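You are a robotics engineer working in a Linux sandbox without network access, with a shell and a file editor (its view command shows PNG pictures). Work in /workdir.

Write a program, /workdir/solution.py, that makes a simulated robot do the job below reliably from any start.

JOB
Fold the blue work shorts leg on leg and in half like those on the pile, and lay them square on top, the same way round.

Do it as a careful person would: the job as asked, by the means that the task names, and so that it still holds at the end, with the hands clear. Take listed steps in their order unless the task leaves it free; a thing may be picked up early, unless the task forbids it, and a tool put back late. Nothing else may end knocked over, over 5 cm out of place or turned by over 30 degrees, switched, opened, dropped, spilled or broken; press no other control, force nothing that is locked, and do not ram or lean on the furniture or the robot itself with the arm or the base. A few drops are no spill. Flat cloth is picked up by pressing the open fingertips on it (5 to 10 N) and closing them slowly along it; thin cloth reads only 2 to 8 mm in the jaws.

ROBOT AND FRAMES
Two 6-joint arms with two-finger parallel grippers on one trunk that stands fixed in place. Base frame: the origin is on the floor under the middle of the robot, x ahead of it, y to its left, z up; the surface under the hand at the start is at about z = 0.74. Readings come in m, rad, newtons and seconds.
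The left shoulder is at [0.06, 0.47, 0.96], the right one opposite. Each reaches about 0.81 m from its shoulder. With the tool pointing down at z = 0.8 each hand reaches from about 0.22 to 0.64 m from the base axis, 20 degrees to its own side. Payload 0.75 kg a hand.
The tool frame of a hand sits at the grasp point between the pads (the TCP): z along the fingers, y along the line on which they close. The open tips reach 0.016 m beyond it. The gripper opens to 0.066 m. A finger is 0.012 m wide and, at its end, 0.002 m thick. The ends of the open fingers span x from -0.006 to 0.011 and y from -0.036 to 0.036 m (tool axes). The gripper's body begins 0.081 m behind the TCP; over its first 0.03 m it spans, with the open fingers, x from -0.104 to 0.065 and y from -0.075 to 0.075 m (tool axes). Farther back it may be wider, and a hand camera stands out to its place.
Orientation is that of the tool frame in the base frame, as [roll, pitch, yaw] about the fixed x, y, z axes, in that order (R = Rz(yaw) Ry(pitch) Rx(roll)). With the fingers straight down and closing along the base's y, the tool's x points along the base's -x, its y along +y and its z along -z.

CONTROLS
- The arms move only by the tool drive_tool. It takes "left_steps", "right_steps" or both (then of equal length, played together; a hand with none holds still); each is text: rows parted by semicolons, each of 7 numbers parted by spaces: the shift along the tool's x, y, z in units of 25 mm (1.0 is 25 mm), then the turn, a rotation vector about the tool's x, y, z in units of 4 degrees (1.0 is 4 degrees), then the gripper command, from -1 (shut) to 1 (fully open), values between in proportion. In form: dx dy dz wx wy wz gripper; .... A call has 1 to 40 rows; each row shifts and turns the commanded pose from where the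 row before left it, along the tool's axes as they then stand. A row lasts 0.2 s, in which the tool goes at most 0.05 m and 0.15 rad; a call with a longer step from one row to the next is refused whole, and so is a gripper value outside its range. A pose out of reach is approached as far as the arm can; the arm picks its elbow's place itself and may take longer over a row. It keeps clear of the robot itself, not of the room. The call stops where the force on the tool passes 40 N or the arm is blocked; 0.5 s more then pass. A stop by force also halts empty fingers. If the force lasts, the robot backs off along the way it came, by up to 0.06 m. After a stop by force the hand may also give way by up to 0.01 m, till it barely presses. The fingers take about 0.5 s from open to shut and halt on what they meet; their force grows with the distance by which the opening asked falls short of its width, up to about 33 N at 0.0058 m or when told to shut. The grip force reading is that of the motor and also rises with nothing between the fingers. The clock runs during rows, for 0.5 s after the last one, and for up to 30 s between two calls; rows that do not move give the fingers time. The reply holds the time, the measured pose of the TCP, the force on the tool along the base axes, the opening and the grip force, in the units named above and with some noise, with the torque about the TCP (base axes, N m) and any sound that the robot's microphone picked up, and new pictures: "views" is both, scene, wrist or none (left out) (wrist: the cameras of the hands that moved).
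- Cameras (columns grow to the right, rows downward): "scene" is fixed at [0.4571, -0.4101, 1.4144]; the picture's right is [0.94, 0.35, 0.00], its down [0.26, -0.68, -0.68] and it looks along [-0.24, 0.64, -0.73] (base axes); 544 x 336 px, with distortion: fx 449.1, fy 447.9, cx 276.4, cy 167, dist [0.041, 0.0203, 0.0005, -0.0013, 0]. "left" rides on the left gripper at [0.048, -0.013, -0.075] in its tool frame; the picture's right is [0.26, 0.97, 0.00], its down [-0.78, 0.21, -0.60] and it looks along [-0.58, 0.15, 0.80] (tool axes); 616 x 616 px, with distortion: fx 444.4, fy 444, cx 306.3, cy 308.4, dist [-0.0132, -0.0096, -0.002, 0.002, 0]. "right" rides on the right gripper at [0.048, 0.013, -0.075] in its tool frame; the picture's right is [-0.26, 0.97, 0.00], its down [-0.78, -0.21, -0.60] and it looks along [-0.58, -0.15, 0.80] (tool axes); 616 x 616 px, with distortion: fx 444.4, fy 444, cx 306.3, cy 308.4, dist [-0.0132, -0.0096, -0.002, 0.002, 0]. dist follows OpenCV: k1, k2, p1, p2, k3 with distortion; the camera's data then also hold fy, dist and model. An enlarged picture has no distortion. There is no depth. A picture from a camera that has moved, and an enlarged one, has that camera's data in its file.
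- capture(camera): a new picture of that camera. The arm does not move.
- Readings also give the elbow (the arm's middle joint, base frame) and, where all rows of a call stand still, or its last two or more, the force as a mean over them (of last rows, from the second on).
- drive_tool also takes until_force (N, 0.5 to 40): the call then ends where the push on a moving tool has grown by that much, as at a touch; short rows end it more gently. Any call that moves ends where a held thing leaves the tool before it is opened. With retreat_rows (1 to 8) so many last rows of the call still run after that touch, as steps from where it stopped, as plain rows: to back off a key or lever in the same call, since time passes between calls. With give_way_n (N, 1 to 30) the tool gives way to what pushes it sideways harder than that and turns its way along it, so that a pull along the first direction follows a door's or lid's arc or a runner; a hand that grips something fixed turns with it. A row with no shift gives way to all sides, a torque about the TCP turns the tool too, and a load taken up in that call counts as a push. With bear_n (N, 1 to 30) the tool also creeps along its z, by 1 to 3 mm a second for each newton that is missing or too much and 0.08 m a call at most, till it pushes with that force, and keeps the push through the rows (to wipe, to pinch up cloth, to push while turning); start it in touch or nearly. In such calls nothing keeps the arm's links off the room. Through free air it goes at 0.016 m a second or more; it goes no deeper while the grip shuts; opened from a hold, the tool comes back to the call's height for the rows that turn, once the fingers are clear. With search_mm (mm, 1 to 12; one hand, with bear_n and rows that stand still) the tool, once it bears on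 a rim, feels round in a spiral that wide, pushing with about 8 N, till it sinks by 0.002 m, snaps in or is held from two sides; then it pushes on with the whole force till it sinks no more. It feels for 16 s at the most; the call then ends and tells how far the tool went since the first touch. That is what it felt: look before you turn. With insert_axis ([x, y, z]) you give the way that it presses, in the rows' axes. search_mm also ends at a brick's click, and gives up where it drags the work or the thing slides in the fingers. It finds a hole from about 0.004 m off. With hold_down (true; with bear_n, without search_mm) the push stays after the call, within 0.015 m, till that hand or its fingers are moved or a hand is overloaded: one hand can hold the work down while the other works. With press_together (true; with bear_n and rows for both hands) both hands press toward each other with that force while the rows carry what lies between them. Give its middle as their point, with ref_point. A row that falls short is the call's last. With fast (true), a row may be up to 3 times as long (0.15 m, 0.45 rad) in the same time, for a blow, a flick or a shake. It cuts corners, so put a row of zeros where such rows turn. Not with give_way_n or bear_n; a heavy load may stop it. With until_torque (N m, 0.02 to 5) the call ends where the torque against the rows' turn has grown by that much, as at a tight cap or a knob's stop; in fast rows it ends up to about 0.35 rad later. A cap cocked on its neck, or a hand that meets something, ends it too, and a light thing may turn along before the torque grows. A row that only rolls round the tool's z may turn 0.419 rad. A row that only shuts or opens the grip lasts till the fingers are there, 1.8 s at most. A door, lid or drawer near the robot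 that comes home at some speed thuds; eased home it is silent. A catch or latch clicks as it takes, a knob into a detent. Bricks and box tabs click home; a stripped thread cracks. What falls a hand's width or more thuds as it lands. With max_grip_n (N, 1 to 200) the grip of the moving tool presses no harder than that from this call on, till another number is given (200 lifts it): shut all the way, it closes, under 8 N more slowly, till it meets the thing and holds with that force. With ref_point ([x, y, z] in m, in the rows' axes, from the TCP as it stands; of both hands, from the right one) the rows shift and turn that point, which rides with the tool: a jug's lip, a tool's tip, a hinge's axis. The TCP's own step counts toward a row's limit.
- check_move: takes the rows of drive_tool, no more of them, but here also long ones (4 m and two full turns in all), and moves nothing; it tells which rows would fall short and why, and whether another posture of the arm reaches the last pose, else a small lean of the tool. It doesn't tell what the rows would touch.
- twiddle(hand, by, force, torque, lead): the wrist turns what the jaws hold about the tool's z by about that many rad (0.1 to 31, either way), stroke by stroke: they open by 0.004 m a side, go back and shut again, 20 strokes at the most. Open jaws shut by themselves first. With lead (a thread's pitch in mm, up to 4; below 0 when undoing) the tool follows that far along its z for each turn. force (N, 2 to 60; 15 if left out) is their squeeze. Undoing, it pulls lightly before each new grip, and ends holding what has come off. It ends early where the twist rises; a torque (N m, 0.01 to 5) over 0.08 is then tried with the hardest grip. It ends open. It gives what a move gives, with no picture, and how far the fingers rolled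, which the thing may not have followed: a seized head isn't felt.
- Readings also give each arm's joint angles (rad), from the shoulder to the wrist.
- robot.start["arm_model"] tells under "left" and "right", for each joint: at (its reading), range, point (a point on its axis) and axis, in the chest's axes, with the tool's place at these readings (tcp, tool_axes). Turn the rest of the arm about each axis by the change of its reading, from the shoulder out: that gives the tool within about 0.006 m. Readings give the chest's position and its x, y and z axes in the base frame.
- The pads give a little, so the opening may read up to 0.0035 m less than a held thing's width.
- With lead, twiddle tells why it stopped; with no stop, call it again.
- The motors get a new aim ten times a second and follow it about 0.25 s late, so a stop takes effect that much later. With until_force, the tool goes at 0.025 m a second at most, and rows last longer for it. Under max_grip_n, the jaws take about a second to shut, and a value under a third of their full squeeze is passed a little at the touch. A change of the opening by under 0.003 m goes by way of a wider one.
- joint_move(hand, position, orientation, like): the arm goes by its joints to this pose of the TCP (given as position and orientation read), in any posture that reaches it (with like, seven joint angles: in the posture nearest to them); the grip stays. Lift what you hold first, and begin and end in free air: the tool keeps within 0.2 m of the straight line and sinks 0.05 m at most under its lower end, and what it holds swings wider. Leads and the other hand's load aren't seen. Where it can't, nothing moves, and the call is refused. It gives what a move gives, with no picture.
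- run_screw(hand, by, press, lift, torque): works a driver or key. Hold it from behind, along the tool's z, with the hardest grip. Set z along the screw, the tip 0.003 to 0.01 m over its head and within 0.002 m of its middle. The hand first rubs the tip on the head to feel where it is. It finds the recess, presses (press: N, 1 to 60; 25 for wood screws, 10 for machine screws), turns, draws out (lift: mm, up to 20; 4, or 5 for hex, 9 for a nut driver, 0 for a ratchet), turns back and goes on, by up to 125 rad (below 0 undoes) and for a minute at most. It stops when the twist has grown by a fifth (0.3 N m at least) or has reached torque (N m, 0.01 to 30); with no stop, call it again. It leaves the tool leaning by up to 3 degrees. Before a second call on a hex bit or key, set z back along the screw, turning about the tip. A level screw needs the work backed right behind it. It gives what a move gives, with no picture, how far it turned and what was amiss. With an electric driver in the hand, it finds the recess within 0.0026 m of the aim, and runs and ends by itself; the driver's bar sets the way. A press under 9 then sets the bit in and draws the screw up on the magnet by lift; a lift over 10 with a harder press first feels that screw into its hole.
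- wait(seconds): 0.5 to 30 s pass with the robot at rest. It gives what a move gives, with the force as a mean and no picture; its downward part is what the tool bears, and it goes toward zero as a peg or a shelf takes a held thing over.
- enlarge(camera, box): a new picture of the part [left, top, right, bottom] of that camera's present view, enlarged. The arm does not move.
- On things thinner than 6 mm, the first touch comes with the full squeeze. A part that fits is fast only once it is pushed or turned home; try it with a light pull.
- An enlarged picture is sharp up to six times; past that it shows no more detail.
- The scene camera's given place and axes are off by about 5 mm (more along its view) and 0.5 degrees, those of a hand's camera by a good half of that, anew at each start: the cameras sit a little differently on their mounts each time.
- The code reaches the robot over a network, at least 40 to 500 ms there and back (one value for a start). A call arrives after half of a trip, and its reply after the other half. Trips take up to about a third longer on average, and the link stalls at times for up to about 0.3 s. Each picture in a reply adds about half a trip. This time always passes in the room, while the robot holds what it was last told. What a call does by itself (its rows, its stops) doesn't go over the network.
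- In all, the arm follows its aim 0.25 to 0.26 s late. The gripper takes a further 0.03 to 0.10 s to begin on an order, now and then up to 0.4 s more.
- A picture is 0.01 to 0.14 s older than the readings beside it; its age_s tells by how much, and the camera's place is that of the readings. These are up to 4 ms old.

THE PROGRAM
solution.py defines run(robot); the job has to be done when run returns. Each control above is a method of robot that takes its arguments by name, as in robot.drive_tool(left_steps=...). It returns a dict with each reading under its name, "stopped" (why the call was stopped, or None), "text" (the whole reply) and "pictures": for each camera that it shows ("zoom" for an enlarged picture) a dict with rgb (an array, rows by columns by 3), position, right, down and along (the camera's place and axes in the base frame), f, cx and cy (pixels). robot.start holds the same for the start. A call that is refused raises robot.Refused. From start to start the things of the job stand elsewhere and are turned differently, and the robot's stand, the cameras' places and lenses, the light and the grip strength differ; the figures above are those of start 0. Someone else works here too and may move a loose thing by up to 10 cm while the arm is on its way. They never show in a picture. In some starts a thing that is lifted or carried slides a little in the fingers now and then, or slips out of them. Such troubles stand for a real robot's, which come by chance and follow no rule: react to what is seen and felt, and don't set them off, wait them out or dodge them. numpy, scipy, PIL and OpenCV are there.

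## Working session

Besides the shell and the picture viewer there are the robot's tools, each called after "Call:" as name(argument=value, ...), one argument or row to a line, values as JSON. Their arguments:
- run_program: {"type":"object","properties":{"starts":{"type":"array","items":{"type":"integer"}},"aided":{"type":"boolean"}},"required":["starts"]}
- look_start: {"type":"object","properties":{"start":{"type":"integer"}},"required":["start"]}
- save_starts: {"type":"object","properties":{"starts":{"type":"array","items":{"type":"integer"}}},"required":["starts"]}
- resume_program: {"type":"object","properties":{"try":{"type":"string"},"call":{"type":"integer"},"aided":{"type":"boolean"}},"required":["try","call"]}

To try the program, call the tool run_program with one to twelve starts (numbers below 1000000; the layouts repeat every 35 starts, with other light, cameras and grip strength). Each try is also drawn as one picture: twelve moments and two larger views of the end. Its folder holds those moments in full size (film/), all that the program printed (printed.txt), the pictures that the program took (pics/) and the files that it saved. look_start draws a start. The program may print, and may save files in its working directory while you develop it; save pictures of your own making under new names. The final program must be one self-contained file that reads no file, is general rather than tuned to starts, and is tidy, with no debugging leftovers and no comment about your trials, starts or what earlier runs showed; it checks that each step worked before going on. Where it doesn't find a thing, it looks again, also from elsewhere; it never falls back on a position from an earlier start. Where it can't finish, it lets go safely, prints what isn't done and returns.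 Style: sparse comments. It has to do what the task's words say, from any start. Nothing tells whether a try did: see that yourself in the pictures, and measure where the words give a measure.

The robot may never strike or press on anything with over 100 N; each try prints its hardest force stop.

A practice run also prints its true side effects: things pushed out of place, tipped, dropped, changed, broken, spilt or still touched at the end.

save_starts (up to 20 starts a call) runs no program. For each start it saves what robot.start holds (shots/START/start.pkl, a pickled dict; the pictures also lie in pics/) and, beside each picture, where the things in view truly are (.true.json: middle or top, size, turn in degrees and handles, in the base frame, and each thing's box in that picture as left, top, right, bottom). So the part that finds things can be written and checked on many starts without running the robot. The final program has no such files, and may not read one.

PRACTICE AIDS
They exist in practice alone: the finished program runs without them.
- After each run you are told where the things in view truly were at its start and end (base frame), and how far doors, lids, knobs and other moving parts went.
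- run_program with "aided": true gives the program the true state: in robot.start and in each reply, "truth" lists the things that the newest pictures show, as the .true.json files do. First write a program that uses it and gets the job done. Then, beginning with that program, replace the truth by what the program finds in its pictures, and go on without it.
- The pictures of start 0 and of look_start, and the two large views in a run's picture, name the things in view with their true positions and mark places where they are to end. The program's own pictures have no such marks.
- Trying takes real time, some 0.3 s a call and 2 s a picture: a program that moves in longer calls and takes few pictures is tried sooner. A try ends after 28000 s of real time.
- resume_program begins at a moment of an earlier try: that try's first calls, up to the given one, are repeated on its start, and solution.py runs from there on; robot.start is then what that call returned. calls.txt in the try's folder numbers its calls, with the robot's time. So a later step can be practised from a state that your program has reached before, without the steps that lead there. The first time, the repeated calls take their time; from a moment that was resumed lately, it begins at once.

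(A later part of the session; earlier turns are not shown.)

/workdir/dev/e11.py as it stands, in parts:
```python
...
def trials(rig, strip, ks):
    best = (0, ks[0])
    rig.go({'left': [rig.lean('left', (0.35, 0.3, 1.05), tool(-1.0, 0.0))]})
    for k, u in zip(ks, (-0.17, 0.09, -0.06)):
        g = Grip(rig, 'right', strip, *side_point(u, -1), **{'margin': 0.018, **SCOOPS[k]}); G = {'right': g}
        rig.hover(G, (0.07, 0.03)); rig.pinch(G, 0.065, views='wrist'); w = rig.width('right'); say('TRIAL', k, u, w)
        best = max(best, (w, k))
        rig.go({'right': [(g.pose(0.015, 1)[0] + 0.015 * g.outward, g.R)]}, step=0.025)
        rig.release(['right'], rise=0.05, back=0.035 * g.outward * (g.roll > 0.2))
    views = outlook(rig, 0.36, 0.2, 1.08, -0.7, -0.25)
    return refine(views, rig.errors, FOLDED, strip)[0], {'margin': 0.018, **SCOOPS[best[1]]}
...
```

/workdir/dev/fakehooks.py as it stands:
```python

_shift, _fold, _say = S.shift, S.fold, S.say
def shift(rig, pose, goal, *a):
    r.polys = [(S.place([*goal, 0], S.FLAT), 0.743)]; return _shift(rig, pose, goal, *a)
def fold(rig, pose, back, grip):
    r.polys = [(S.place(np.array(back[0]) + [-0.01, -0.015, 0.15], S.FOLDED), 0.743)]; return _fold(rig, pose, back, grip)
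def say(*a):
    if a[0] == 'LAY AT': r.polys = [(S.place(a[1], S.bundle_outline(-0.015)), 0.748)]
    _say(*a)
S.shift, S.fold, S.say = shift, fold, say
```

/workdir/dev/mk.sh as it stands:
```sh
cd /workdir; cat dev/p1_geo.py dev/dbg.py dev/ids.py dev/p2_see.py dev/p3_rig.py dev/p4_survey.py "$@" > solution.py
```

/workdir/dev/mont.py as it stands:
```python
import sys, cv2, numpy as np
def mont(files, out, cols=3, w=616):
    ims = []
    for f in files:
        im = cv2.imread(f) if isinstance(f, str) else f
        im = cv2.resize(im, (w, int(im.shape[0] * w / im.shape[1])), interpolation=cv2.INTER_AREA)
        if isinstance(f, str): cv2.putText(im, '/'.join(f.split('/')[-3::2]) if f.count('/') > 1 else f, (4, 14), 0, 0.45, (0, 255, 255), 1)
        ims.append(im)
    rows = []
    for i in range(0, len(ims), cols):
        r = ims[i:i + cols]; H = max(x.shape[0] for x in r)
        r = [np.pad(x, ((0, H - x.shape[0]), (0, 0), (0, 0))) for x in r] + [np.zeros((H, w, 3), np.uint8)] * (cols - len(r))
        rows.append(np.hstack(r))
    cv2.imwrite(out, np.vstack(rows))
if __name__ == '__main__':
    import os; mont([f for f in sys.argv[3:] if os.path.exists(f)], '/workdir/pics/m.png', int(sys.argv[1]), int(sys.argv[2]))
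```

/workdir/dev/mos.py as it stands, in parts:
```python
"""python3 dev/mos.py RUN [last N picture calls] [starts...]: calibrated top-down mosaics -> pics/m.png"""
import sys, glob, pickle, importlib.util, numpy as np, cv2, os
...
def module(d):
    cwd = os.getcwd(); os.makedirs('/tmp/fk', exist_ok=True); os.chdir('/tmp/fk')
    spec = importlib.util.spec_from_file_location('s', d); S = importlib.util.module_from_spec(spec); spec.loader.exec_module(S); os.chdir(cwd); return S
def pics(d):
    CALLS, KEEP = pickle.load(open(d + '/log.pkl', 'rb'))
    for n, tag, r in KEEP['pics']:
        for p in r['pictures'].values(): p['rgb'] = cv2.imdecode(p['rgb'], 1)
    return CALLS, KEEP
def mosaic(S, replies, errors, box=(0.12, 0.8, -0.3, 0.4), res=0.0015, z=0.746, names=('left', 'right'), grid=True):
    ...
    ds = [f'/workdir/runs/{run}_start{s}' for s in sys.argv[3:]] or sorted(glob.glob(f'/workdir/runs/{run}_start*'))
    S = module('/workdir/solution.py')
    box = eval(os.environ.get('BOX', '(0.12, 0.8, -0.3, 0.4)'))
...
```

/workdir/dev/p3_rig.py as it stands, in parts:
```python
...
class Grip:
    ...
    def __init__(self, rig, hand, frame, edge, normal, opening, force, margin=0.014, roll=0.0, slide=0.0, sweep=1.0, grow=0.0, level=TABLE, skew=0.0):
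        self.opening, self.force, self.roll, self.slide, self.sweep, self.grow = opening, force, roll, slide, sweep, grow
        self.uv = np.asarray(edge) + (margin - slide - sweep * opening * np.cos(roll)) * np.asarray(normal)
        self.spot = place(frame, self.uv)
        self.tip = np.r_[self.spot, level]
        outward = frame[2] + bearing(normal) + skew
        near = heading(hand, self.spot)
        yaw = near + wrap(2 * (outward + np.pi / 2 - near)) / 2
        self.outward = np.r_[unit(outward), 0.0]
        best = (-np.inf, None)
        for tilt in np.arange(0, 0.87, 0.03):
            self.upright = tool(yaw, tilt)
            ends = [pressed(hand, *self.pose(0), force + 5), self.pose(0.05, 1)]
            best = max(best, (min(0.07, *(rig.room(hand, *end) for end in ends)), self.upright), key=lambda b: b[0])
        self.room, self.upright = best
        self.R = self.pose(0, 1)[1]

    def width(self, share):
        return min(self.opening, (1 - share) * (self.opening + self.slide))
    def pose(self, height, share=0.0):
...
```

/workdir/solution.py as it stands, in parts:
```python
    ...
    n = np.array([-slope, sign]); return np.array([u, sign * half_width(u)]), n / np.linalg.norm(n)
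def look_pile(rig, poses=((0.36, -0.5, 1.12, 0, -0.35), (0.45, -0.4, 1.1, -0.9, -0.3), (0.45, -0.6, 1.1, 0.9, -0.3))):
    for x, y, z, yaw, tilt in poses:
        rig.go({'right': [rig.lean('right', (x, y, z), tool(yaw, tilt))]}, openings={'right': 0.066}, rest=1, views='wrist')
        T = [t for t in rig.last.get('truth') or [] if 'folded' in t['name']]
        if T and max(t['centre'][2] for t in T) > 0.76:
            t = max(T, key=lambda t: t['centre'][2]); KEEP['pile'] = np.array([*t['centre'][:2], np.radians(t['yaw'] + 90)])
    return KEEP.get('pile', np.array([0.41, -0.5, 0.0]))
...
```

```bash
cd /workdir; sed -i 's/for k, u in zip(ks, (-0.17, 0.09, -0.06)):/for k, u in zip(ks, (-0.2, -0.13, -0.055)):/' dev/e11.py
python3 - <<'E'
import re
s=open('/workdir/dev/p3_rig.py').read()
s=s.replace("for tilt in np.arange(0, 0.87, 0.03):\n            self.upright","for tilt in sorted(np.arange(-0.3, 0.87, 0.03), key=abs):\n            self.upright")
s=s.replace("        self.R = self.pose(0, 1)[1]\n","        self.R = self.pose(0, 1)[1]\n        say('GRIP', hand, self.spot, round(self.room, 3), 'tilt', round(np.degrees(np.arccos(-self.upright[2, 2]))), 'roll', round(np.degrees(roll)))  #DBG\n")
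open('/workdir/dev/p3_rig.py','w').write(s)
E
sh dev/mk.sh dev/e11.py; for s in 11 12 21 31; do echo == $s; python3 dev/fake2.py $s 2>&1 | tail -8; grep GRIP /tmp/fk/log.txt; done
```

```text
== 11
real 6 sim 167.60000000000002
GRIP right [ 0.474 -0.285] 0.07 tilt 0 roll 0
GRIP left [0.538 0.155] 0.07 tilt 0 roll 0
GRIP right [0.302 0.188] 0.07 tilt 46 roll 0
GRIP right [ 0.366 -0.177] 0.07 tilt 0 roll 25
GRIP right [ 0.429 -0.145] 0.07 tilt 0 roll 45
GRIP right [ 0.476 -0.098] 0.07 tilt 0 roll 8
GRIP left [0.44  0.113] 0.07 tilt 0 roll 15
GRIP right [ 0.517 -0.069] 0.07 tilt 7 roll 8
GRIP right [ 0.373 -0.265] 0.07 tilt 0 roll 8
== 12
real 6 sim 166.00000000000003
GRIP right [ 0.451 -0.203] 0.07 tilt 0 roll 0
GRIP left [0.589 0.254] 0.07 tilt 0 roll 0
GRIP right [0.302 0.188] 0.07 tilt 46 roll 0
GRIP right [ 0.366 -0.178] 0.07 tilt 0 roll 35
GRIP right [ 0.424 -0.137] 0.07 tilt 0 roll 8
GRIP right [ 0.476 -0.098] 0.07 tilt 0 roll 8
GRIP left [0.44  0.113] 0.07 tilt 0 roll 15
GRIP right [ 0.517 -0.069] 0.07 tilt 7 roll 8
GRIP right [ 0.316 -0.148] 0.07 tilt 0 roll 8
== 21
real 6 sim 169.80000000000004
GRIP right [ 0.456 -0.241] 0.07 tilt 0 roll 0
GRIP left [0.539 0.205] 0.07 tilt 0 roll 0
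GRIP right [0.302 0.188] 0.07 tilt 46 roll 0
GRIP right [ 0.336 -0.179] 0.07 tilt 0 roll 45
GRIP right [ 0.391 -0.131] 0.07 tilt 0 roll 42
GRIP right [ 0.451 -0.106] 0.07 tilt 0 roll 15
GRIP left [0.432 0.107] 0.07 tilt 0 roll 15
GRIP right [ 0.489 -0.071] 0.07 tilt 0 roll 42
GRIP right [ 0.393 -0.198] 0.07 tilt 9 roll 32
== 31
real 7 sim 165.80000000000004
GRIP right [ 0.383 -0.224] 0.07 tilt 0 roll 0
GRIP left [0.589 0.255] 0.07 tilt 0 roll 0
GRIP right [0.302 0.188] 0.07 tilt 46 roll 0
GRIP right [ 0.332 -0.17 ] 0.07 tilt 0 roll 8
GRIP right [ 0.395 -0.139] 0.07 tilt 0 roll 25
GRIP right [ 0.45  -0.105] 0.07 tilt 0 roll 0
GRIP left [0.432 0.107] 0.07 tilt 0 roll 15
GRIP right [ 0.493 -0.079] 0.07 tilt 2 roll 0
GRIP right [ 0.473 -0.184] 0.07 tilt 0 roll 0
```

Call:
run_program(
  starts=[31,20,11,26,24,12,21,17,7,19,10,3],
  aided=true,
)

```text
start 31: the program ran to its end; ended at 159 s after 74 calls; force stops 1, the hardest at 40 N; side effects: none; picture: runs/014_start31/film.png
truly, at the start (base frame, m): blue work shorts middle [0.468, 0.04, 0.743]; folded work shorts middle [0.493, -0.474, 0.764], turned -95.0 degrees; folded work shorts middle [0.473, -0.468, 0.748], turned -97.0 degrees
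truly, at the end (base frame, m): blue work shorts middle [0.514, 0.022, 0.76]; folded work shorts middle [0.493, -0.474, 0.764], turned -95.0 degrees; folded work shorts middle [0.473, -0.468, 0.748], turned -97.0 degrees
real 1470 sim 159.1

start 20: the program ran to its end; ended at 203 s after 74 calls; force stops 2, the hardest at 40 N; side effects: none; picture: runs/014_start20/film.png
truly, at the start (base frame, m): blue work shorts middle [0.418, 0.09, 0.743]; folded work shorts middle [0.353, -0.455, 0.764], turned -92.0 degrees; folded work shorts middle [0.333, -0.454, 0.748], turned -95.0 degrees
truly, at the end (base frame, m): blue work shorts middle [0.389, -0.239, 0.764]; folded work shorts middle [0.353, -0.455, 0.764], turned -92.0 degrees; folded work shorts middle [0.333, -0.454, 0.748], turned -95.0 degrees
real 1873 sim 202.3

start 11: the program ran to its end; ended at 187 s after 74 calls; force stops 2, the hardest at 40 N; side effects: none; picture: runs/014_start11/film.png
truly, at the start (base frame, m): blue work shorts middle [0.418, -0.06, 0.743]; folded work shorts middle [0.35, -0.556, 0.764], turned -87.0 degrees; folded work shorts middle [0.33, -0.558, 0.748], turned -90.0 degrees
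truly, at the end (base frame, m): blue work shorts middle [0.345, -0.482, 0.786]; folded work shorts middle [0.35, -0.556, 0.764], turned -87.0 degrees; folded work shorts middle [0.33, -0.558, 0.748], turned -90.0 degrees
real 1800 sim 186.6

start 26: the program ran to its end; ended at 174 s after 77 calls; force stops 1, the hardest at 41 N; side effects: none; picture: runs/014_start26/film.png
truly, at the start (base frame, m): blue work shorts middle [0.418, -0.11, 0.743]
truly, at the end (base frame, m): blue work shorts middle [0.428, -0.15, 0.755]; folded work shorts middle [0.384, -0.674, 0.764], turned -112.0 degrees; folded work shorts middle [0.379, -0.656, 0.748], turned -114.0 degrees
real 1640 sim 174.3

start 24: the program ran to its end; ended at 185 s after 74 calls; force stops 0; side effects: none; picture: runs/014_start24/film.png
truly, at the start (base frame, m): blue work shorts middle [0.418, 0.09, 0.743]; folded work shorts middle [0.441, -0.443, 0.764], turned -107.0 degrees; folded work shorts middle [0.432, -0.428, 0.748], turned -110.0 degrees
truly, at the end (base frame, m): blue work shorts middle [0.439, -0.34, 0.777]; folded work shorts middle [0.441, -0.443, 0.764], turned -107.0 degrees; folded work shorts middle [0.432, -0.428, 0.748], turned -110.0 degrees
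real 1900 sim 185.0

start 12: the program ran to its end; ended at 173 s after 74 calls; force stops 1, the hardest at 40 N; side effects: none; picture: runs/014_start12/film.png
truly, at the start (base frame, m): blue work shorts middle [0.468, 0.04, 0.743]
truly, at the end (base frame, m): blue work shorts middle [0.445, -0.488, 0.783]; folded work shorts middle [0.448, -0.525, 0.764], turned -88.0 degrees; folded work shorts middle [0.428, -0.527, 0.748], turned -91.0 degrees
real 1837 sim 173.1

start 21: the program ran to its end; ended at 193 s after 75 calls; force stops 3, the hardest at 40 N; side effects: none; picture: runs/014_start21/film.png
truly, at the start (base frame, m): blue work shorts middle [0.418, -0.01, 0.743]
truly, at the end (base frame, m): blue work shorts middle [0.364, -0.045, 0.762]; folded work shorts middle [0.364, -0.574, 0.764], turned -73.0 degrees; folded work shorts middle [0.343, -0.57, 0.748], turned -76.0 degrees
real 1591 sim 192.7

start 17: the program ran to its end; ended at 175 s after 74 calls; force stops 1, the hardest at 51 N; side effects: none; picture: runs/014_start17/film.png
truly, at the start (base frame, m): blue work shorts middle [0.418, -0.01, 0.743]; folded work shorts middle [0.427, -0.542, 0.764], turned -97.0 degrees; folded work shorts middle [0.41, -0.533, 0.748], turned -100.0 degrees
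truly, at the end (base frame, m): blue work shorts middle [0.408, -0.376, 0.77]; folded work shorts middle [0.427, -0.542, 0.764], turned -97.0 degrees; folded work shorts middle [0.41, -0.533, 0.748], turned -100.0 degrees
real 1908 sim 175.1

start 7: the program ran to its end; ended at 168 s after 74 calls; force stops 0; side effects: none; picture: runs/014_start7/film.png
truly, at the start (base frame, m): blue work shorts middle [0.468, 0.04, 0.743]; folded work shorts middle [0.431, -0.457, 0.764], turned -88.0 degrees; folded work shorts middle [0.411, -0.459, 0.748], turned -91.0 degrees
truly, at the end (base frame, m): blue work shorts middle [0.424, -0.2, 0.762]; folded work shorts middle [0.431, -0.457, 0.764], turned -88.0 degrees; folded work shorts middle [0.411, -0.459, 0.748], turned -91.0 degrees
real 1730 sim 167.7

start 19: the program ran to its end; ended at 198 s after 74 calls; force stops 0; side effects: none; picture: runs/014_start19/film.png
truly, at the start (base frame, m): blue work shorts middle [0.434, 0.055, 0.743]
truly, at the end (base frame, m): blue work shorts middle [0.377, -0.487, 0.778]; folded work shorts middle [0.426, -0.558, 0.764], turned -96.0 degrees; folded work shorts middle [0.407, -0.55, 0.748], turned -99.0 degrees
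real 1933 sim 198.1

start 10: the program ran to its end; ended at 191 s after 74 calls; force stops 0; side effects: none; picture: runs/014_start10/film.png
truly, at the start (base frame, m): blue work shorts middle [0.418, -0.01, 0.743]
truly, at the end (base frame, m): blue work shorts middle [0.402, -0.414, 0.768]; folded work shorts middle [0.419, -0.563, 0.764], turned -78.0 degrees; folded work shorts middle [0.402, -0.56, 0.748], turned -80.0 degrees
real 1835 sim 190.6

start 3: the program ran to its end; ended at 175 s after 74 calls; force stops 1, the hardest at 40 N; side effects: none; picture: runs/014_start3/film.png
truly, at the start (base frame, m): blue work shorts middle [0.418, -0.01, 0.743]
truly, at the end (base frame, m): blue work shorts middle [0.371, -0.078, 0.754]; folded work shorts middle [0.447, -0.527, 0.764], turned -103.0 degrees; folded work shorts middle [0.435, -0.514, 0.748], turned -106.0 degrees
real 1745 sim 175.4
```

```bash
cd /workdir; for s in 31 20 11 26 24 12 21 17 7 19 10 3; do echo == $s; grep -vE '^#|so far|GRIP|SURVEY|PILE|pressed|TOP|LATE|PLACED|lifted' runs/014_start$s/log.txt | cut -c1-150; done | head -230
```

```text
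== 31
SHIFT [ 0.041 -0.159] -0.07456742454219825
   closed {'right': ([-2.0, 1.0, 1.0], 7.4, 0.0022), 'left': ([2.0, 4.0, 0.0], 12.4, 0.0023)}
AFTER SHIFT [ 0.48  -0.104 -0.114] 0.74 [0.278 0.239]
   !! right hand out of reach, approached as far as the arm can: row 3 (row 3: joint 2 at its end (1 is at the shoulder); short by 0.011 m and 0.0 rad
   !! right hand out of reach, approached as far as the arm can: row 1 (row 1: joint 2 at its end (1 is at the shoulder); short by 0.022 m and 0.0 rad
   closed {'right': ([-23.0, -1.0, -3.0], 3.2, 0.0441)}
   !! right hand out of reach, approached as far as the arm can: row 1 (row 1: joint 2 at its end (1 is at the shoulder); short by 0.021 m and 0.017 r
STRIP [0.428 0.145 0.331] 1.4000000000000001 [1016.25   10.      0.  ]
   closed {'right': ([0.0, 2.0, 2.0], 14.4, 0.0081)}
TRIAL 0 -0.2 0.0047
   closed {'right': ([4.0, 3.0, 2.0], 13.5, 0.0064)}
TRIAL 4 -0.13 0.0049
   closed {'right': ([11.0, 1.0, 3.0], 25.1, 0.0066)}
TRIAL 7 -0.055 0.0036
SCOOP {'margin': 0.018, 'roll': np.float64(0.4363323129985824), 'force': 10, 'opening': 0.045, 'slide': 0.02}
LAY AT [ 0.379  0.091 -0.087] [-0.04  0.39] target [ 0.385 -0.301 -0.087]
   !! stopped in row 6 (right hand): the force on the tool passed its limit at 40 N (the readings are from after the stop); the commanded pose is now 
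   closed {'left': ([-7.0, 14.0, 2.0], 3.3, 0.0222), 'right': ([17.0, -29.0, 5.0], 1.5, 0.0282)}
BUNDLE [0.373 0.108 0.215] 0.38 [-0.007  0.017] [427.  134.5  28. ]
STACK [-0.125 -0.427] 0.069810921137619 False
   closed {'right': ([-1.0, -7.0, -1.0], 11.6, 0.0)}
== 20
SHIFT [ 0.09 -0.21] -0.05802002329761647
   closed {'right': ([-2.0, -1.0, -1.0], 11.4, 0.0033), 'left': ([3.0, 2.0, -1.0], 10.3, 0.0022)}
AFTER SHIFT [ 0.492 -0.113 -0.061] 0.76 [0.272 0.218]
   closed {'right': ([0.0, 3.0, -3.0], 8.3, 0.0032)}
STRIP [0.415 0.145 0.329] 1.34 [1020.5    8.     0.5]
   closed {'right': ([-3.0, 1.0, 0.0], 15.5, 0.0086)}
TRIAL 1 -0.2 0.0083
   !! stopped in row 5 (right hand): the force on the tool passed its limit at 40 N (the readings are from after the stop); the commanded pose is now 
   closed {'right': ([17.0, -30.0, 11.0], 0.6, 0.0431)}
TRIAL 5 -0.13 0.0015
   closed {'right': ([4.0, 2.0, 2.0], 7.8, 0.0078)}
TRIAL 8 -0.055 0.0071
SCOOP {'margin': 0.018, 'roll': np.float64(0.2617993877991494), 'force': 10, 'opening': 0.06}
LAY AT [ 0.3    0.1   -0.035] [0.05 0.39] target [ 0.236 -0.288 -0.035]
   !! stopped in row 5 (left hand): the force on the tool passed its limit at 40 N (the readings are from after the stop); the commanded pose is now t
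   closed {'left': ([-8.0, 24.0, 2.0], 5.9, 0.0324), 'right': ([7.0, -22.0, 1.0], -0.3, 0.03)}
BUNDLE [ 0.344  0.123 -0.167] 0.44 [0.044 0.025] [602.75  38.    58.  ]
STACK [-0.019 -0.408] 0.09926848556740232 False
   closed {'right': ([0.0, 1.0, 4.0], 15.5, 0.0068)}
== 11
SHIFT [ 0.089 -0.059] 0.05051636575451934
   closed {'right': ([-2.0, -1.0, 1.0], 7.6, 0.0021), 'left': ([0.0, 1.0, 0.0], 6.7, 0.0025)}
AFTER SHIFT [ 0.505 -0.119 -0.028] 0.64 [0.274 0.204]
   closed {'right': ([0.0, 6.0, -1.0], 12.4, 0.006)}
STRIP [0.436 0.15  0.374] 1.72 [1028.5    0.     0. ]
   closed {'right': ([-1.0, -2.0, 2.0], 16.6, 0.0071)}
TRIAL 2 -0.2 0.0067
   !! stopped in row 6 (right hand): the force on the tool passed its limit at 40 N (the readings are from after the stop); the commanded pose is now 
   closed {'right': ([17.0, -25.0, 14.0], -0.3, 0.0397)}
TRIAL 6 -0.13 0.0001
   closed {'right': ([2.0, 2.0, 3.0], 9.2, 0.0062)}
TRIAL 9 -0.055 0.0049
SCOOP {'margin': 0.018, 'roll': np.float64(0.4363323129985824), 'force': 10, 'opening': 0.06}
LAY AT [ 0.279 -0.006  0.052] [0.08 0.39] target [ 0.219 -0.4    0.052]
   !! stopped in row 8 (right hand): the force on the tool passed its limit at 40 N (the readings are from after the stop); the commanded pose is now 
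   closed {'left': ([-3.0, 5.0, 3.0], 3.9, 0.0065), 'right': ([12.0, -22.0, 3.0], 0.6, 0.0149)}
BUNDLE [0.247 0.019 0.071] 0.8200000000000001 [-0.03   0.026] [603.5   11.5    4.75]
STACK [-0.06  -0.417] 0.08768398429117252 False
   closed {'right': ([-4.0, 2.0, 2.0], 14.5, 0.0039)}
== 26
SHIFT [ 0.088 -0.01 ] 0.13
   closed {'right': ([3.0, -1.0, 1.0], 10.2, 0.0029), 'left': ([1.0, -1.0, 1.0], 6.3, 0.0026)}
AFTER SHIFT [ 0.507 -0.13   0.014] 0.62 [0.263 0.183]
   closed {'right': ([-1.0, 5.0, -3.0], 10.8, 0.0046)}
STRIP [0.421 0.123 0.441] 1.54 [1098.5     0.     11.25]
   closed {'right': ([-1.0, -2.0, 1.0], 16.8, 0.0025)}
TRIAL 3 -0.2 0.0024
   closed {'right': ([8.0, 0.0, 2.0], 19.7, 0.0055)}
TRIAL 7 -0.13 0.0025
   closed {'right': ([4.0, -2.0, 4.0], 13.1, 0.0033)}
TRIAL 10 -0.055 0.0032
SCOOP {'margin': 0.018, 'roll': np.float64(0.7330382858376184), 'force': 7, 'opening': 0.066, 'slide': 0.02}
LAY AT [ 0.367 -0.017 -0.384] [-0.14  0.44] target [ 0.331 -0.477 -0.384]
   closed {'left': ([0.0, -3.0, 5.0], 8.6, 0.0043), 'right': ([4.0, 2.0, 5.0], 7.8, 0.0048)}
LOW ROOM left [ 0.614 -0.165  1.04 ] -0.147
LOW ROOM left [ 0.614 -0.165  1.01 ] -0.135
LOW ROOM left [ 0.601 -0.148  1.04 ] -0.046
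LOW ROOM left [ 0.614 -0.165  1.04 ] -0.141
LOW ROOM left [ 0.614 -0.165  1.025] -0.136
LOW ROOM left [ 0.614 -0.165  1.01 ] -0.132
   !! left hand out of reach, approached as far as the arm can: row 15 (row 15: joint 2 at its end (1 is at the shoulder); short by 0.007 m and 0.052 
LOW ROOM left [ 0.603 -0.154  1.025] -0.068
LOW ROOM left [ 0.614 -0.165  1.01 ] -0.132
   !! left hand out of reach, approached as far as the arm can: row 1 (row 1: joint 2 at its end (1 is at the shoulder); short by 0.022 m and 0.07 rad
LOW ROOM left [ 0.604 -0.154  1.024] -0.069
LOW ROOM left [ 0.614 -0.165  1.01 ] -0.132
   !! left hand out of reach, approached as far as the arm can: row 1 (row 1: joint 2 at its end (1 is at the shoulder); short by 0.02 m and 0.052 rad
LOW ROOM left [ 0.584 -0.141  1.023] 0.004
   !! stopped in row 4 (left hand): the arm was blocked; the commanded pose is now the measured one
BUNDLE [ 0.38  -0.006 -0.501] 0.38 [0.008 0.015] [597.5   38.5  100.75]
STACK [ 0.201 -0.423] 0.1619293269210938 False
   !! stopped in row 4 (right hand): the force on the tool passed its limit at 41 N (the readings are from after the stop); the commanded pose is now 
   closed {'right': ([-19.0, -39.0, 19.0], 2.5, 0.0651)}
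== 24
SHIFT [ 0.087 -0.207] 0.001405834186983916
   closed {'right': ([2.0, -2.0, 1.0], 12.8, 0.0054), 'left': ([2.0, -1.0, 1.0], 11.0, 0.0025)}
AFTER SHIFT [ 0.501 -0.115 -0.036] 0.8 [0.272 0.21 ]
   closed {'right': ([-2.0, 8.0, -1.0], 13.1, 0.0016)}
STRIP [0.423 0.144 0.352] 1.92 [1095.25    0.      0.  ]
   closed {'right': ([-5.0, -2.0, 3.0], 16.4, 0.0077)}
TRIAL 4 -0.2 0.005
   closed {'right': ([4.0, 4.0, 3.0], 11.0, 0.008)}
TRIAL 8 -0.13 0.0037
   closed {'right': ([10.0, 1.0, 3.0], 20.7, 0.0086)}
TRIAL 11 -0.055 0.0076
SCOOP {'margin': -0.008, 'roll': 0, 'force': 25, 'opening': 0.066}
LAY AT [ 0.399  0.148 -0.297] [-0.09  0.39] target [ 0.372 -0.251 -0.297]
   closed {'left': ([3.0, -0.0, 2.0], 9.4, 0.0089), 'right': ([6.0, -1.0, 2.0], 22.5, 0.008)}
BUNDLE [ 0.412  0.167 -0.53 ] 0.86 [0.007 0.022] [560.75   9.5   26.75]
STACK [ 0.208 -0.353] 0.17 False
   closed {'right': ([3.0, 0.0, 1.0], 23.4, 0.0084)}
== 12
SHIFT [ 0.042 -0.159] -0.012852615670266184
   closed {'right': ([1.0, 4.0, 2.0], 7.5, 0.0051), 'left': ([2.0, 1.0, 3.0], 9.5, 0.0024)}
AFTER SHIFT [ 0.499 -0.114 -0.049] 0.64 [0.275 0.215]
   closed {'right': ([-2.0, 4.0, -1.0], 10.3, 0.0059)}
STRIP [0.44  0.157 0.363] 1.6600000000000001 [1043.75    0.75    0.  ]
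   !! stopped in row 5 (right hand): the force on the tool passed its limit at 40 N (the readings are from after the stop); the commanded pose is now 
   closed {'right': ([11.0, -26.0, 13.0], 2.6, 0.042)}
TRIAL 5 -0.2 0.0037
   closed {'right': ([2.0, 4.0, 4.0], 11.2, 0.005)}
TRIAL 9 -0.13 0.0045
   closed {'right': ([10.0, -1.0, 4.0], 12.8, 0.0068)}
TRIAL 0 -0.055 0.0033
SCOOP {'margin': 0.018, 'roll': np.float64(0.13962634015954636), 'grow': np.float64(0.4363323129985824), 'force': 10, 'opening': 0.06}
LAY AT [0.306 0.023 0.035] [0.   0.39] target [ 0.32  -0.366  0.035]
   closed {'left': ([4.0, -3.0, 3.0], 13.5, 0.0094), 'right': ([4.0, -3.0, 2.0], 9.7, 0.0057)}
BUNDLE [ 0.316  0.061 -0.136] 0.9 [0.011 0.037] [633.5    5.25  17.25]
STACK [ 0.085 -0.403] 0.13042154936182826 False
   closed {'right': ([4.0, 6.0, 4.0], 8.0, 0.0078)}
== 21
SHIFT [ 0.089 -0.099] 0.05054449972526039
   closed {'right': ([-2.0, 0.0, 0.0], 10.6, 0.0059), 'left': ([-1.0, 1.0, -1.0], 11.8, 0.0021)}
AFTER SHIFT [ 0.5   -0.111 -0.053] 0.8 [0.277 0.218]
   !! right hand out of reach, approached as far as the arm can: row 6 (row 6: joint 2 at its end (1 is at the shoulder); short by 0.004 m and 0.0 rad
   closed {'right': ([-9.0, 4.0, -2.0], 11.6, 0.0091)}
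   !! right hand out of reach, approached as far as the arm can: row 1 (row 1: joint 2 at its end (1 is at the shoulder); short by 0.009 m and 0.035 r
STRIP [0.438 0.128 0.422] 1.6 [1083.5     1.25    0.  ]
   !! stopped in row 5 (right hand): the force on the tool passed its limit at 40 N (the readings are from after the stop); the commanded pose is now 
   closed {'right': ([18.0, -34.0, 13.0], 2.6, 0.039)}
   !! stopped in row 3 (right hand): the force on the tool passed its limit at 40 N (the readings are from after the stop); the commanded pose is now 
TRIAL 6 -0.2 0.0377
   closed {'right': ([8.0, 4.0, 6.0], 14.9, 0.0057)}
TRIAL 10 -0.13 0.0054
   closed {'right': ([7.0, -2.0, -0.0], 13.2, 0.0077)}
TRIAL 1 -0.055 0.0024
SCOOP {'margin': 0.018, 'roll': np.float64(0.7853981633974483), 'force': 7, 'opening': 0.04, 'slide': 0.05, 'sweep': 0.0}
LAY AT [ 0.219 -0.04   0.297] [0.14 0.39] target [ 0.199 -0.454  0.297]
   !! stopped in row 4 (left hand): the force on the tool passed its limit at 40 N (the readings are from after the stop); the commanded pose is now t
   closed {'left': ([-10.0, 23.0, 3.0], 6.8, 0.0384), 'right': ([19.0, -30.0, 14.0], 2.1, 0.04)}
   !! left hand out of reach, approached as far as the arm can: row 1 (row 1: the arm would meet the robot's body; short by 0.011 m and 0.0 rad)
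BUNDLE [ 0.211 -0.035  0.54 ] 0.34 [-0.006  0.008] [348.75 188.25  43.75]
STACK [-0.265 -0.375] 0.04 False
   closed {'right': ([-8.0, 3.0, 0.0], 2.3, 0.0001)}
== 17
SHIFT [ 0.093 -0.106] 0.04962870178265618
   closed {'right': ([-1.0, 1.0, 1.0], 6.3, 0.0021), 'left': ([3.0, 2.0, 1.0], 11.2, 0.0027)}
AFTER SHIFT [ 0.494 -0.108 -0.069] 0.64 [0.276 0.225]
   !! right hand out of reach, approached as far as the arm can: row 3 (row 3: joint 2 at its end (1 is at the shoulder); short by 0.006 m and 0.0 rad
   closed {'right': ([-16.0, 3.0, 0.0], 11.1, 0.0295)}
   !! right hand out of reach, approached as far as the arm can: row 1 (row 1: joint 2 at its end (1 is at the shoulder); short by 0.015 m and 0.035 r
STRIP [0.435 0.152 0.363] 1.68 [1022.      1.75    0.  ]
   !! stopped in row 5 (right hand): the force on the tool passed its limit at 51 N (the readings are from after the stop); the commanded pose is now 
   closed {'right': ([7.0, 1.0, 3.0], 30.1, 0.008)}
TRIAL 7 -0.2 0.0035
   closed {'right': ([13.0, -0.0, 3.0], 21.0, 0.0081)}
TRIAL 11 -0.13 0.0076
   closed {'right': ([12.0, -1.0, 2.0], 14.0, 0.0066)}
TRIAL 2 -0.055 0.0056
SCOOP {'margin': -0.008, 'roll': 0, 'force': 25, 'opening': 0.066}
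LAY AT [ 0.347  0.055 -0.122] [-0.03  0.42] target [ 0.325 -0.365 -0.122]
   closed {'left': ([2.0, -4.0, 1.0], 10.4, 0.008), 'right': ([8.0, -6.0, 3.0], 22.3, 0.0073)}
BUNDLE [ 0.338  0.061 -0.159] 0.76 [-0.009  0.004] [579.5   27.    30.75]
STACK [ 0.06  -0.419] 0.12217641585204196 False
   closed {'right': ([4.0, -1.0, 2.0], 24.1, 0.0053)}
== 7
SHIFT [ 0.036 -0.157] 0.04301484646412307
   closed {'right': ([-3.0, -2.0, -0.0], 7.7, 0.004), 'left': ([2.0, 4.0, -0.0], 11.6, 0.0029)}
AFTER SHIFT [ 0.505 -0.116 -0.055] 0.84 [0.283 0.214]
   !! right hand out of reach, approached as far as the arm can: row 6 (row 6: joint 2 at its end (1 is at the shoulder); short by 0.004 m and 0.0 rad
   !! stopped in row 7 (right hand): the held thing left the tool; the commanded pose is now the measured one
   closed {'right': ([-6.0, 5.0, -1.0], 1.1, 0.0082)}
STRIP [0.428 0.155 0.376] 1.6 [1046.    6.    0.]
   closed {'right': ([-2.0, 1.0, 2.0], 14.4, 0.004)}
TRIAL 8 -0.2 0.0037
   closed {'right': ([3.0, 2.0, 3.0], 9.1, 0.0044)}
TRIAL 0 -0.13 0.0042
   closed {'right': ([10.0, -2.0, 3.0], 16.3, 0.0026)}
TRIAL 3 -0.055 0.0018
SCOOP {'margin': 0.018, 'roll': np.float64(0.13962634015954636), 'force': 10, 'opening': 0.06}
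LAY AT [0.289 0.091 0.035] [0.   0.39] target [ 0.303 -0.298  0.035]
   closed {'left': ([-0.0, -2.0, 1.0], 11.0, 0.008), 'right': ([2.0, -1.0, 1.0], 9.2, 0.0072)}
BUNDLE [ 0.306  0.109 -0.13 ] 0.56 [0.018 0.017] [603.    28.75  43.75]
STACK [ 0.073 -0.385] 0.12757766814238872 False
   closed {'right': ([-5.0, -2.0, 0.0], 9.9, 0.0073)}
== 19
SHIFT [ 0.076 -0.173] 0.058731524040132946
   closed {'right': ([-3.0, -2.0, -2.0], 7.9, 0.0087), 'left': ([2.0, 2.0, 1.0], 10.1, 0.0018)}
AFTER SHIFT [ 0.504 -0.116 -0.03 ] 0.62 [0.273 0.208]
   closed {'right': ([-3.0, 4.0, -5.0], 11.6, 0.0033)}
STRIP [0.43  0.142 0.353] 1.6600000000000001 [1031.    0.    0.]
   closed {'right': ([-2.0, 1.0, -1.0], 15.7, 0.0076)}
TRIAL 9 -0.2 0.0075
   closed {'right': ([3.0, 2.0, 0.0], 12.6, 0.007)}
TRIAL 1 -0.13 0.0032
   closed {'right': ([8.0, -0.0, -1.0], 13.2, 0.0076)}
TRIAL 4 -0.055 0.0021
SCOOP {'margin': 0.018, 'roll': np.float64(0.13962634015954636), 'grow': np.float64(0.4363323129985824), 'force': 10, 'opening': 0.06}
LAY AT [ 0.347  0.058 -0.105] [-0.02  0.44] target [ 0.321 -0.382 -0.105]
   closed {'left': ([1.0, -1.0, 3.0], 8.7, 0.0055), 'right': ([-1.0, 3.0, -0.0], 8.3, 0.0064)}
BUNDLE [ 0.333  0.053 -0.034] 0.7000000000000001 [-0.014 -0.006] [597.  15.  38.]
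STACK [-0.008 -0.443] 0.1028890539324873 False
   closed {'right': ([3.0, 5.0, 1.0], 11.0, 0.0073)}
== 10
SHIFT [ 0.087 -0.109] 0.09812638609304927
   closed {'right': ([-2.0, -0.0, -2.0], 8.4, 0.0028), 'left': ([1.0, 2.0, -2.0], 11.9, 0.0036)}
AFTER SHIFT [ 0.515 -0.117  0.014] 0.62 [0.271 0.197]
   closed {'right': ([-3.0, 4.0, -4.0], 8.1, 0.0088)}
STRIP [0.42  0.143 0.413] 1.5 [1060.75    1.5     0.5 ]
   closed {'right': ([-0.0, 2.0, 2.0], 11.0, 0.0073)}
TRIAL 10 -0.2 0.0034
   closed {'right': ([0.0, 3.0, -2.0], 10.6, 0.0024)}
TRIAL 2 -0.13 0.0024
   closed {'right': ([-1.0, 3.0, -1.0], 9.9, 0.0025)}
TRIAL 5 -0.055 0.0025
SCOOP {'margin': 0.018, 'roll': np.float64(0.7330382858376184), 'force': 7, 'opening': 0.066, 'slide': 0.02}
LAY AT [ 0.272 -0.029  0.209] [0.09 0.39] target [ 0.265 -0.429  0.209]
```

```bash
cd /workdir; python3 - <<'E'
import re
S=[31,20,11,26,24,12,21,17,7,19,10,3]
R={}
for s in S:
    L=[l for l in open(f'runs/014_start{s}/log.txt') if not l.startswith('#')]
    for i,l in enumerate(L):
        if l.startswith('TRIAL'):
            _,k,u,w=l.split(); c=[x for x in L[:i] if 'closed' in x][-1].strip(); p=[x for x in L[:i] if 'pressed' in x][-1].strip()
            R.setdefault(int(k),[]).append((s,u,w,p[18:],c[17:]))
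for k in sorted(R):
    print(k)
    for r in R[k]: print('   ',*r)
E
```

```text
0
    31 -0.2 0.0047 ([-1.0, -1.0, -1.0], 20.6)} ([0.0, 2.0, 2.0], 14.4, 0.0081)}
    12 -0.055 0.0033 ([2.0, -0.0, -1.0], 20.4)} ([10.0, -1.0, 4.0], 12.8, 0.0068)}
    7 -0.13 0.0042 ([2.0, 1.0, -1.0], 9.8)} ([3.0, 2.0, 3.0], 9.1, 0.0044)}
1
    20 -0.2 0.0083 ([-1.0, 1.0, -0.0], 2.4)} ([-3.0, 1.0, 0.0], 15.5, 0.0086)}
    21 -0.055 0.0024 ([3.0, -1.0, -3.0], 13.2)} ([7.0, -2.0, -0.0], 13.2, 0.0077)}
    19 -0.13 0.0032 ([2.0, 2.0, -3.0], 8.4)} ([3.0, 2.0, 0.0], 12.6, 0.007)}
2
    11 -0.2 0.0067 ([-1.0, -2.0, -0.0], 6.8)} ([-1.0, -2.0, 2.0], 16.6, 0.0071)}
    17 -0.055 0.0056 ([3.0, 2.0, -1.0], 15.1)} ([12.0, -1.0, 2.0], 14.0, 0.0066)}
    10 -0.13 0.0024 ([1.0, 3.0, -2.0], 2.9)} ([0.0, 3.0, -2.0], 10.6, 0.0024)}
3
    26 -0.2 0.0024 ([-1.0, -1.0, -0.0], 14.1)} ([-1.0, -2.0, 1.0], 16.8, 0.0025)}
    7 -0.055 0.0018 ([4.0, 2.0, -2.0], 17.9)} ([10.0, -2.0, 3.0], 16.3, 0.0026)}
    3 -0.13 0.0022 ([2.0, 1.0, -1.0], 21.0)} ([5.0, 2.0, 1.0], 14.4, 0.0023)}
4
    31 -0.13 0.0049 ([-2.0, -1.0, -1.0], 22.9)} ([4.0, 3.0, 2.0], 13.5, 0.0064)}
    24 -0.2 0.005 ([-3.0, 1.0, 2.0], 4.2)} ([-5.0, -2.0, 3.0], 16.4, 0.0077)}
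    19 -0.055 0.0021 ([4.0, 2.0, -4.0], 12.5)} ([8.0, -0.0, -1.0], 13.2, 0.0076)}
5
    20 -0.13 0.0015 ([1.0, -0.0, -1.0], 3.3)} ([17.0, -30.0, 11.0], 0.6, 0.0431)}
    12 -0.2 0.0037 ([-3.0, -2.0, 1.0], 3.6)} ([11.0, -26.0, 13.0], 2.6, 0.042)}
    10 -0.055 0.0025 ([0.0, 1.0, -3.0], 4.5)} ([-1.0, 3.0, -1.0], 9.9, 0.0025)}
6
    11 -0.13 0.0001 ([1.0, -1.0, 0.0], 6.6)} ([17.0, -25.0, 14.0], -0.3, 0.0397)}
    21 -0.2 0.0377 ([-0.0, -5.0, -1.0], 22.5)} ([18.0, -34.0, 13.0], 2.6, 0.039)}
    3 -0.055 0.002 ([2.0, 1.0, -1.0], 5.6)} ([13.0, -9.0, 13.0], 0.8, 0.0374)}
7
    31 -0.055 0.0036 ([5.0, 4.0, 3.0], 35.6)} ([11.0, 1.0, 3.0], 25.1, 0.0066)}
    26 -0.13 0.0025 ([4.0, 2.0, 1.0], 30.0)} ([8.0, 0.0, 2.0], 19.7, 0.0055)}
    17 -0.2 0.0035 ([3.0, 3.0, 4.0], 4.5)} ([7.0, 1.0, 3.0], 30.1, 0.008)}
8
    20 -0.055 0.0071 ([4.0, -0.0, -2.0], 13.0)} ([4.0, 2.0, 2.0], 7.8, 0.0078)}
    24 -0.13 0.0037 ([4.0, 0.0, 0.0], 8.8)} ([4.0, 4.0, 3.0], 11.0, 0.008)}
    7 -0.2 0.0037 ([-2.0, 1.0, 0.0], 2.4)} ([-2.0, 1.0, 2.0], 14.4, 0.004)}
9
    11 -0.055 0.0049 ([2.0, -0.0, -1.0], 13.7)} ([2.0, 2.0, 3.0], 9.2, 0.0062)}
    12 -0.13 0.0045 ([2.0, -0.0, -0.0], 14.1)} ([2.0, 4.0, 4.0], 11.2, 0.005)}
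    19 -0.2 0.0075 ([-3.0, 0.0, -3.0], 2.6)} ([-2.0, 1.0, -1.0], 15.7, 0.0076)}
10
    26 -0.055 0.0032 ([2.0, 0.0, 0.0], 10.5)} ([4.0, -2.0, 4.0], 13.1, 0.0033)}
    21 -0.13 0.0054 ([1.0, 0.0, -1.0], 7.2)} ([8.0, 4.0, 6.0], 14.9, 0.0057)}
    10 -0.2 0.0034 ([-4.0, -1.0, -2.0], 3.0)} ([-0.0, 2.0, 2.0], 11.0, 0.0073)}
11
    24 -0.055 0.0076 ([4.0, 4.0, 2.0], 27.3)} ([10.0, 1.0, 3.0], 20.7, 0.0086)}
    17 -0.13 0.0076 ([6.0, 6.0, 2.0], 33.4)} ([13.0, -0.0, 3.0], 21.0, 0.0081)}
    3 -0.2 0.0071 ([-1.0, 2.0, 2.0], 29.6)} ([4.0, -3.0, 3.0], 21.4, 0.0078)}
```

```bash
cd /workdir; python3 - <<'E'
import sys; sys.path.insert(0,'dev')
from mos import *
ims={}
for s in [31,20,11,26,24,12,21,17,7,19,10,3]:
    C,K=pics(f'runs/014_start{s}')
    T=[l.split() for l in open(f'runs/014_start{s}/log.txt') if l.startswith('TRIAL')]
    P=[(n,t,r) for n,t,r in K['pics'] if t=='pinch' and list(r['pictures'])==['right']]
    print(s,len(T),len(P))
    for t,(n,_,r) in zip(T,P):
        im=r['pictures']['right']['rgb'][:,:,::-1].copy(); cv2.putText(im,f'k{t[1]} s{s} u{t[2]} w{t[3]}',(5,30),0,1.0,(0,255,255),2); ims.setdefault(int(t[1]),[]).append(im)
L=[]
for k in (0,1,2,4,7,8,9,11): L+=(ims[k]+[np.zeros_like(im)]*3)[:3]
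mont(L,'pics/m.png',6,310)
E
```

```text
31 3 3
20 3 3
11 3 3
26 3 3
24 3 3
12 3 3
21 3 3
17 3 3
7 3 3
19 3 3
10 3 3
3 3 3
```

View /workdir/pics/m.png

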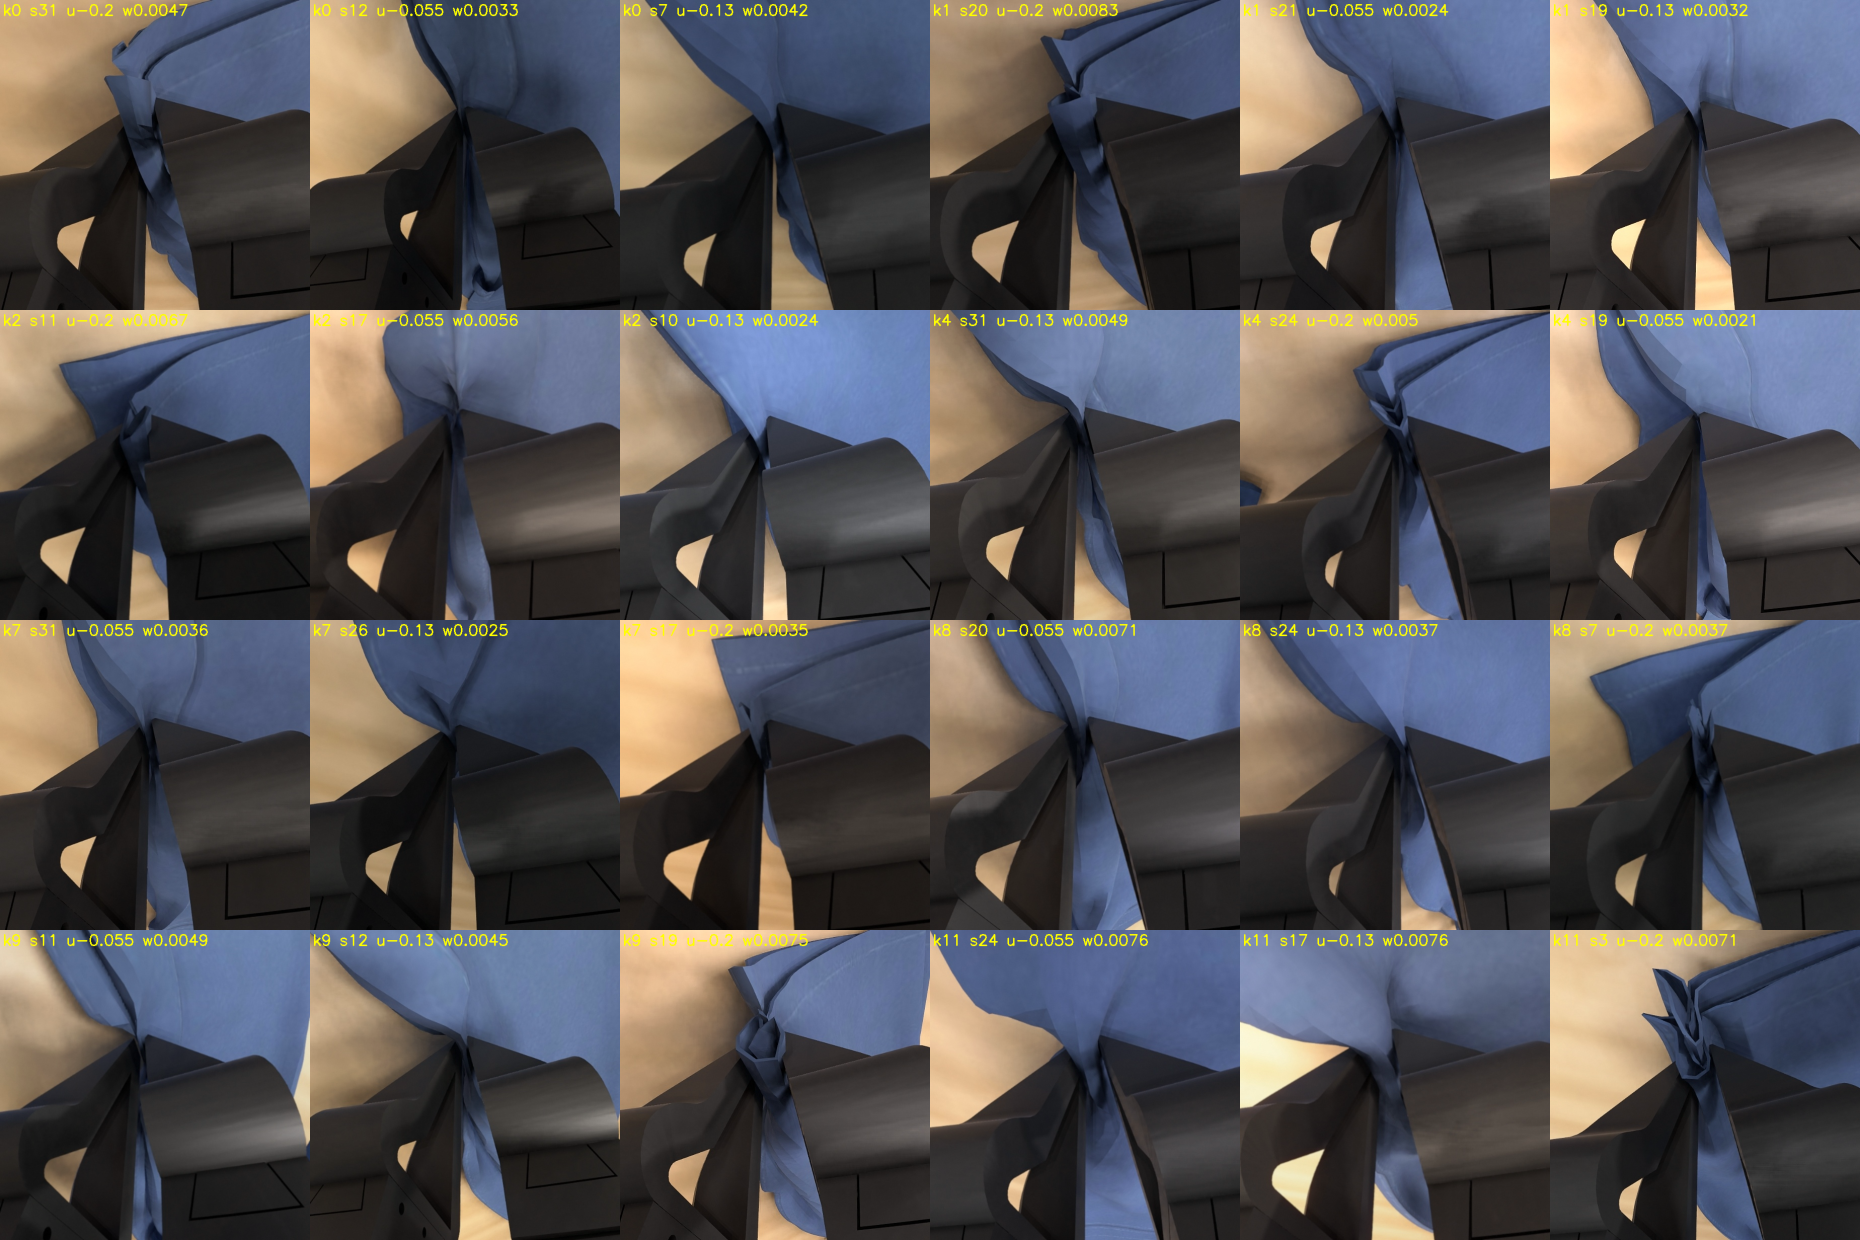

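```bash
cd /workdir; python3 - <<'E'
import sys; sys.path.insert(0,'dev')
from mos import *
S=module('/workdir/solution.py'); cols=[]
for s in (24,12,17,19,11,10):
    C,K=pics(f'/workdir/runs/014_start{s}'); P=K['pics']; E=K['errors']; tags=[t for _,t,_ in P]
    groups=[]
    for i,t in enumerate(tags):
        if t in('outlook','look_pile'):
            if groups and groups[-1][-1]==i-1 and tags[i-1]==t: groups[-1].append(i)
            else: groups.append([i])
    for g,box,z in zip(groups[2:],[(0.15,0.8,-0.35,0.3),(0.15,0.8,-0.35,0.3),(0.1,0.75,-0.45,0.2),(0.1,0.75,-0.8,-0.15)],[0.746,0.746,0.752,0.78]):
        im=mosaic(S,[P[i][2] for i in g],E,box,res=0.0016,z=z); cv2.putText(im,str(s),(30,20),0,0.7,(0,255,255),2); cols.append(im)
mont(cols[:12],'/workdir/pics/m.png',4,406); mont(cols[12:],'/workdir/pics/m2.png',4,406)
E
```

```text
(no output)
```

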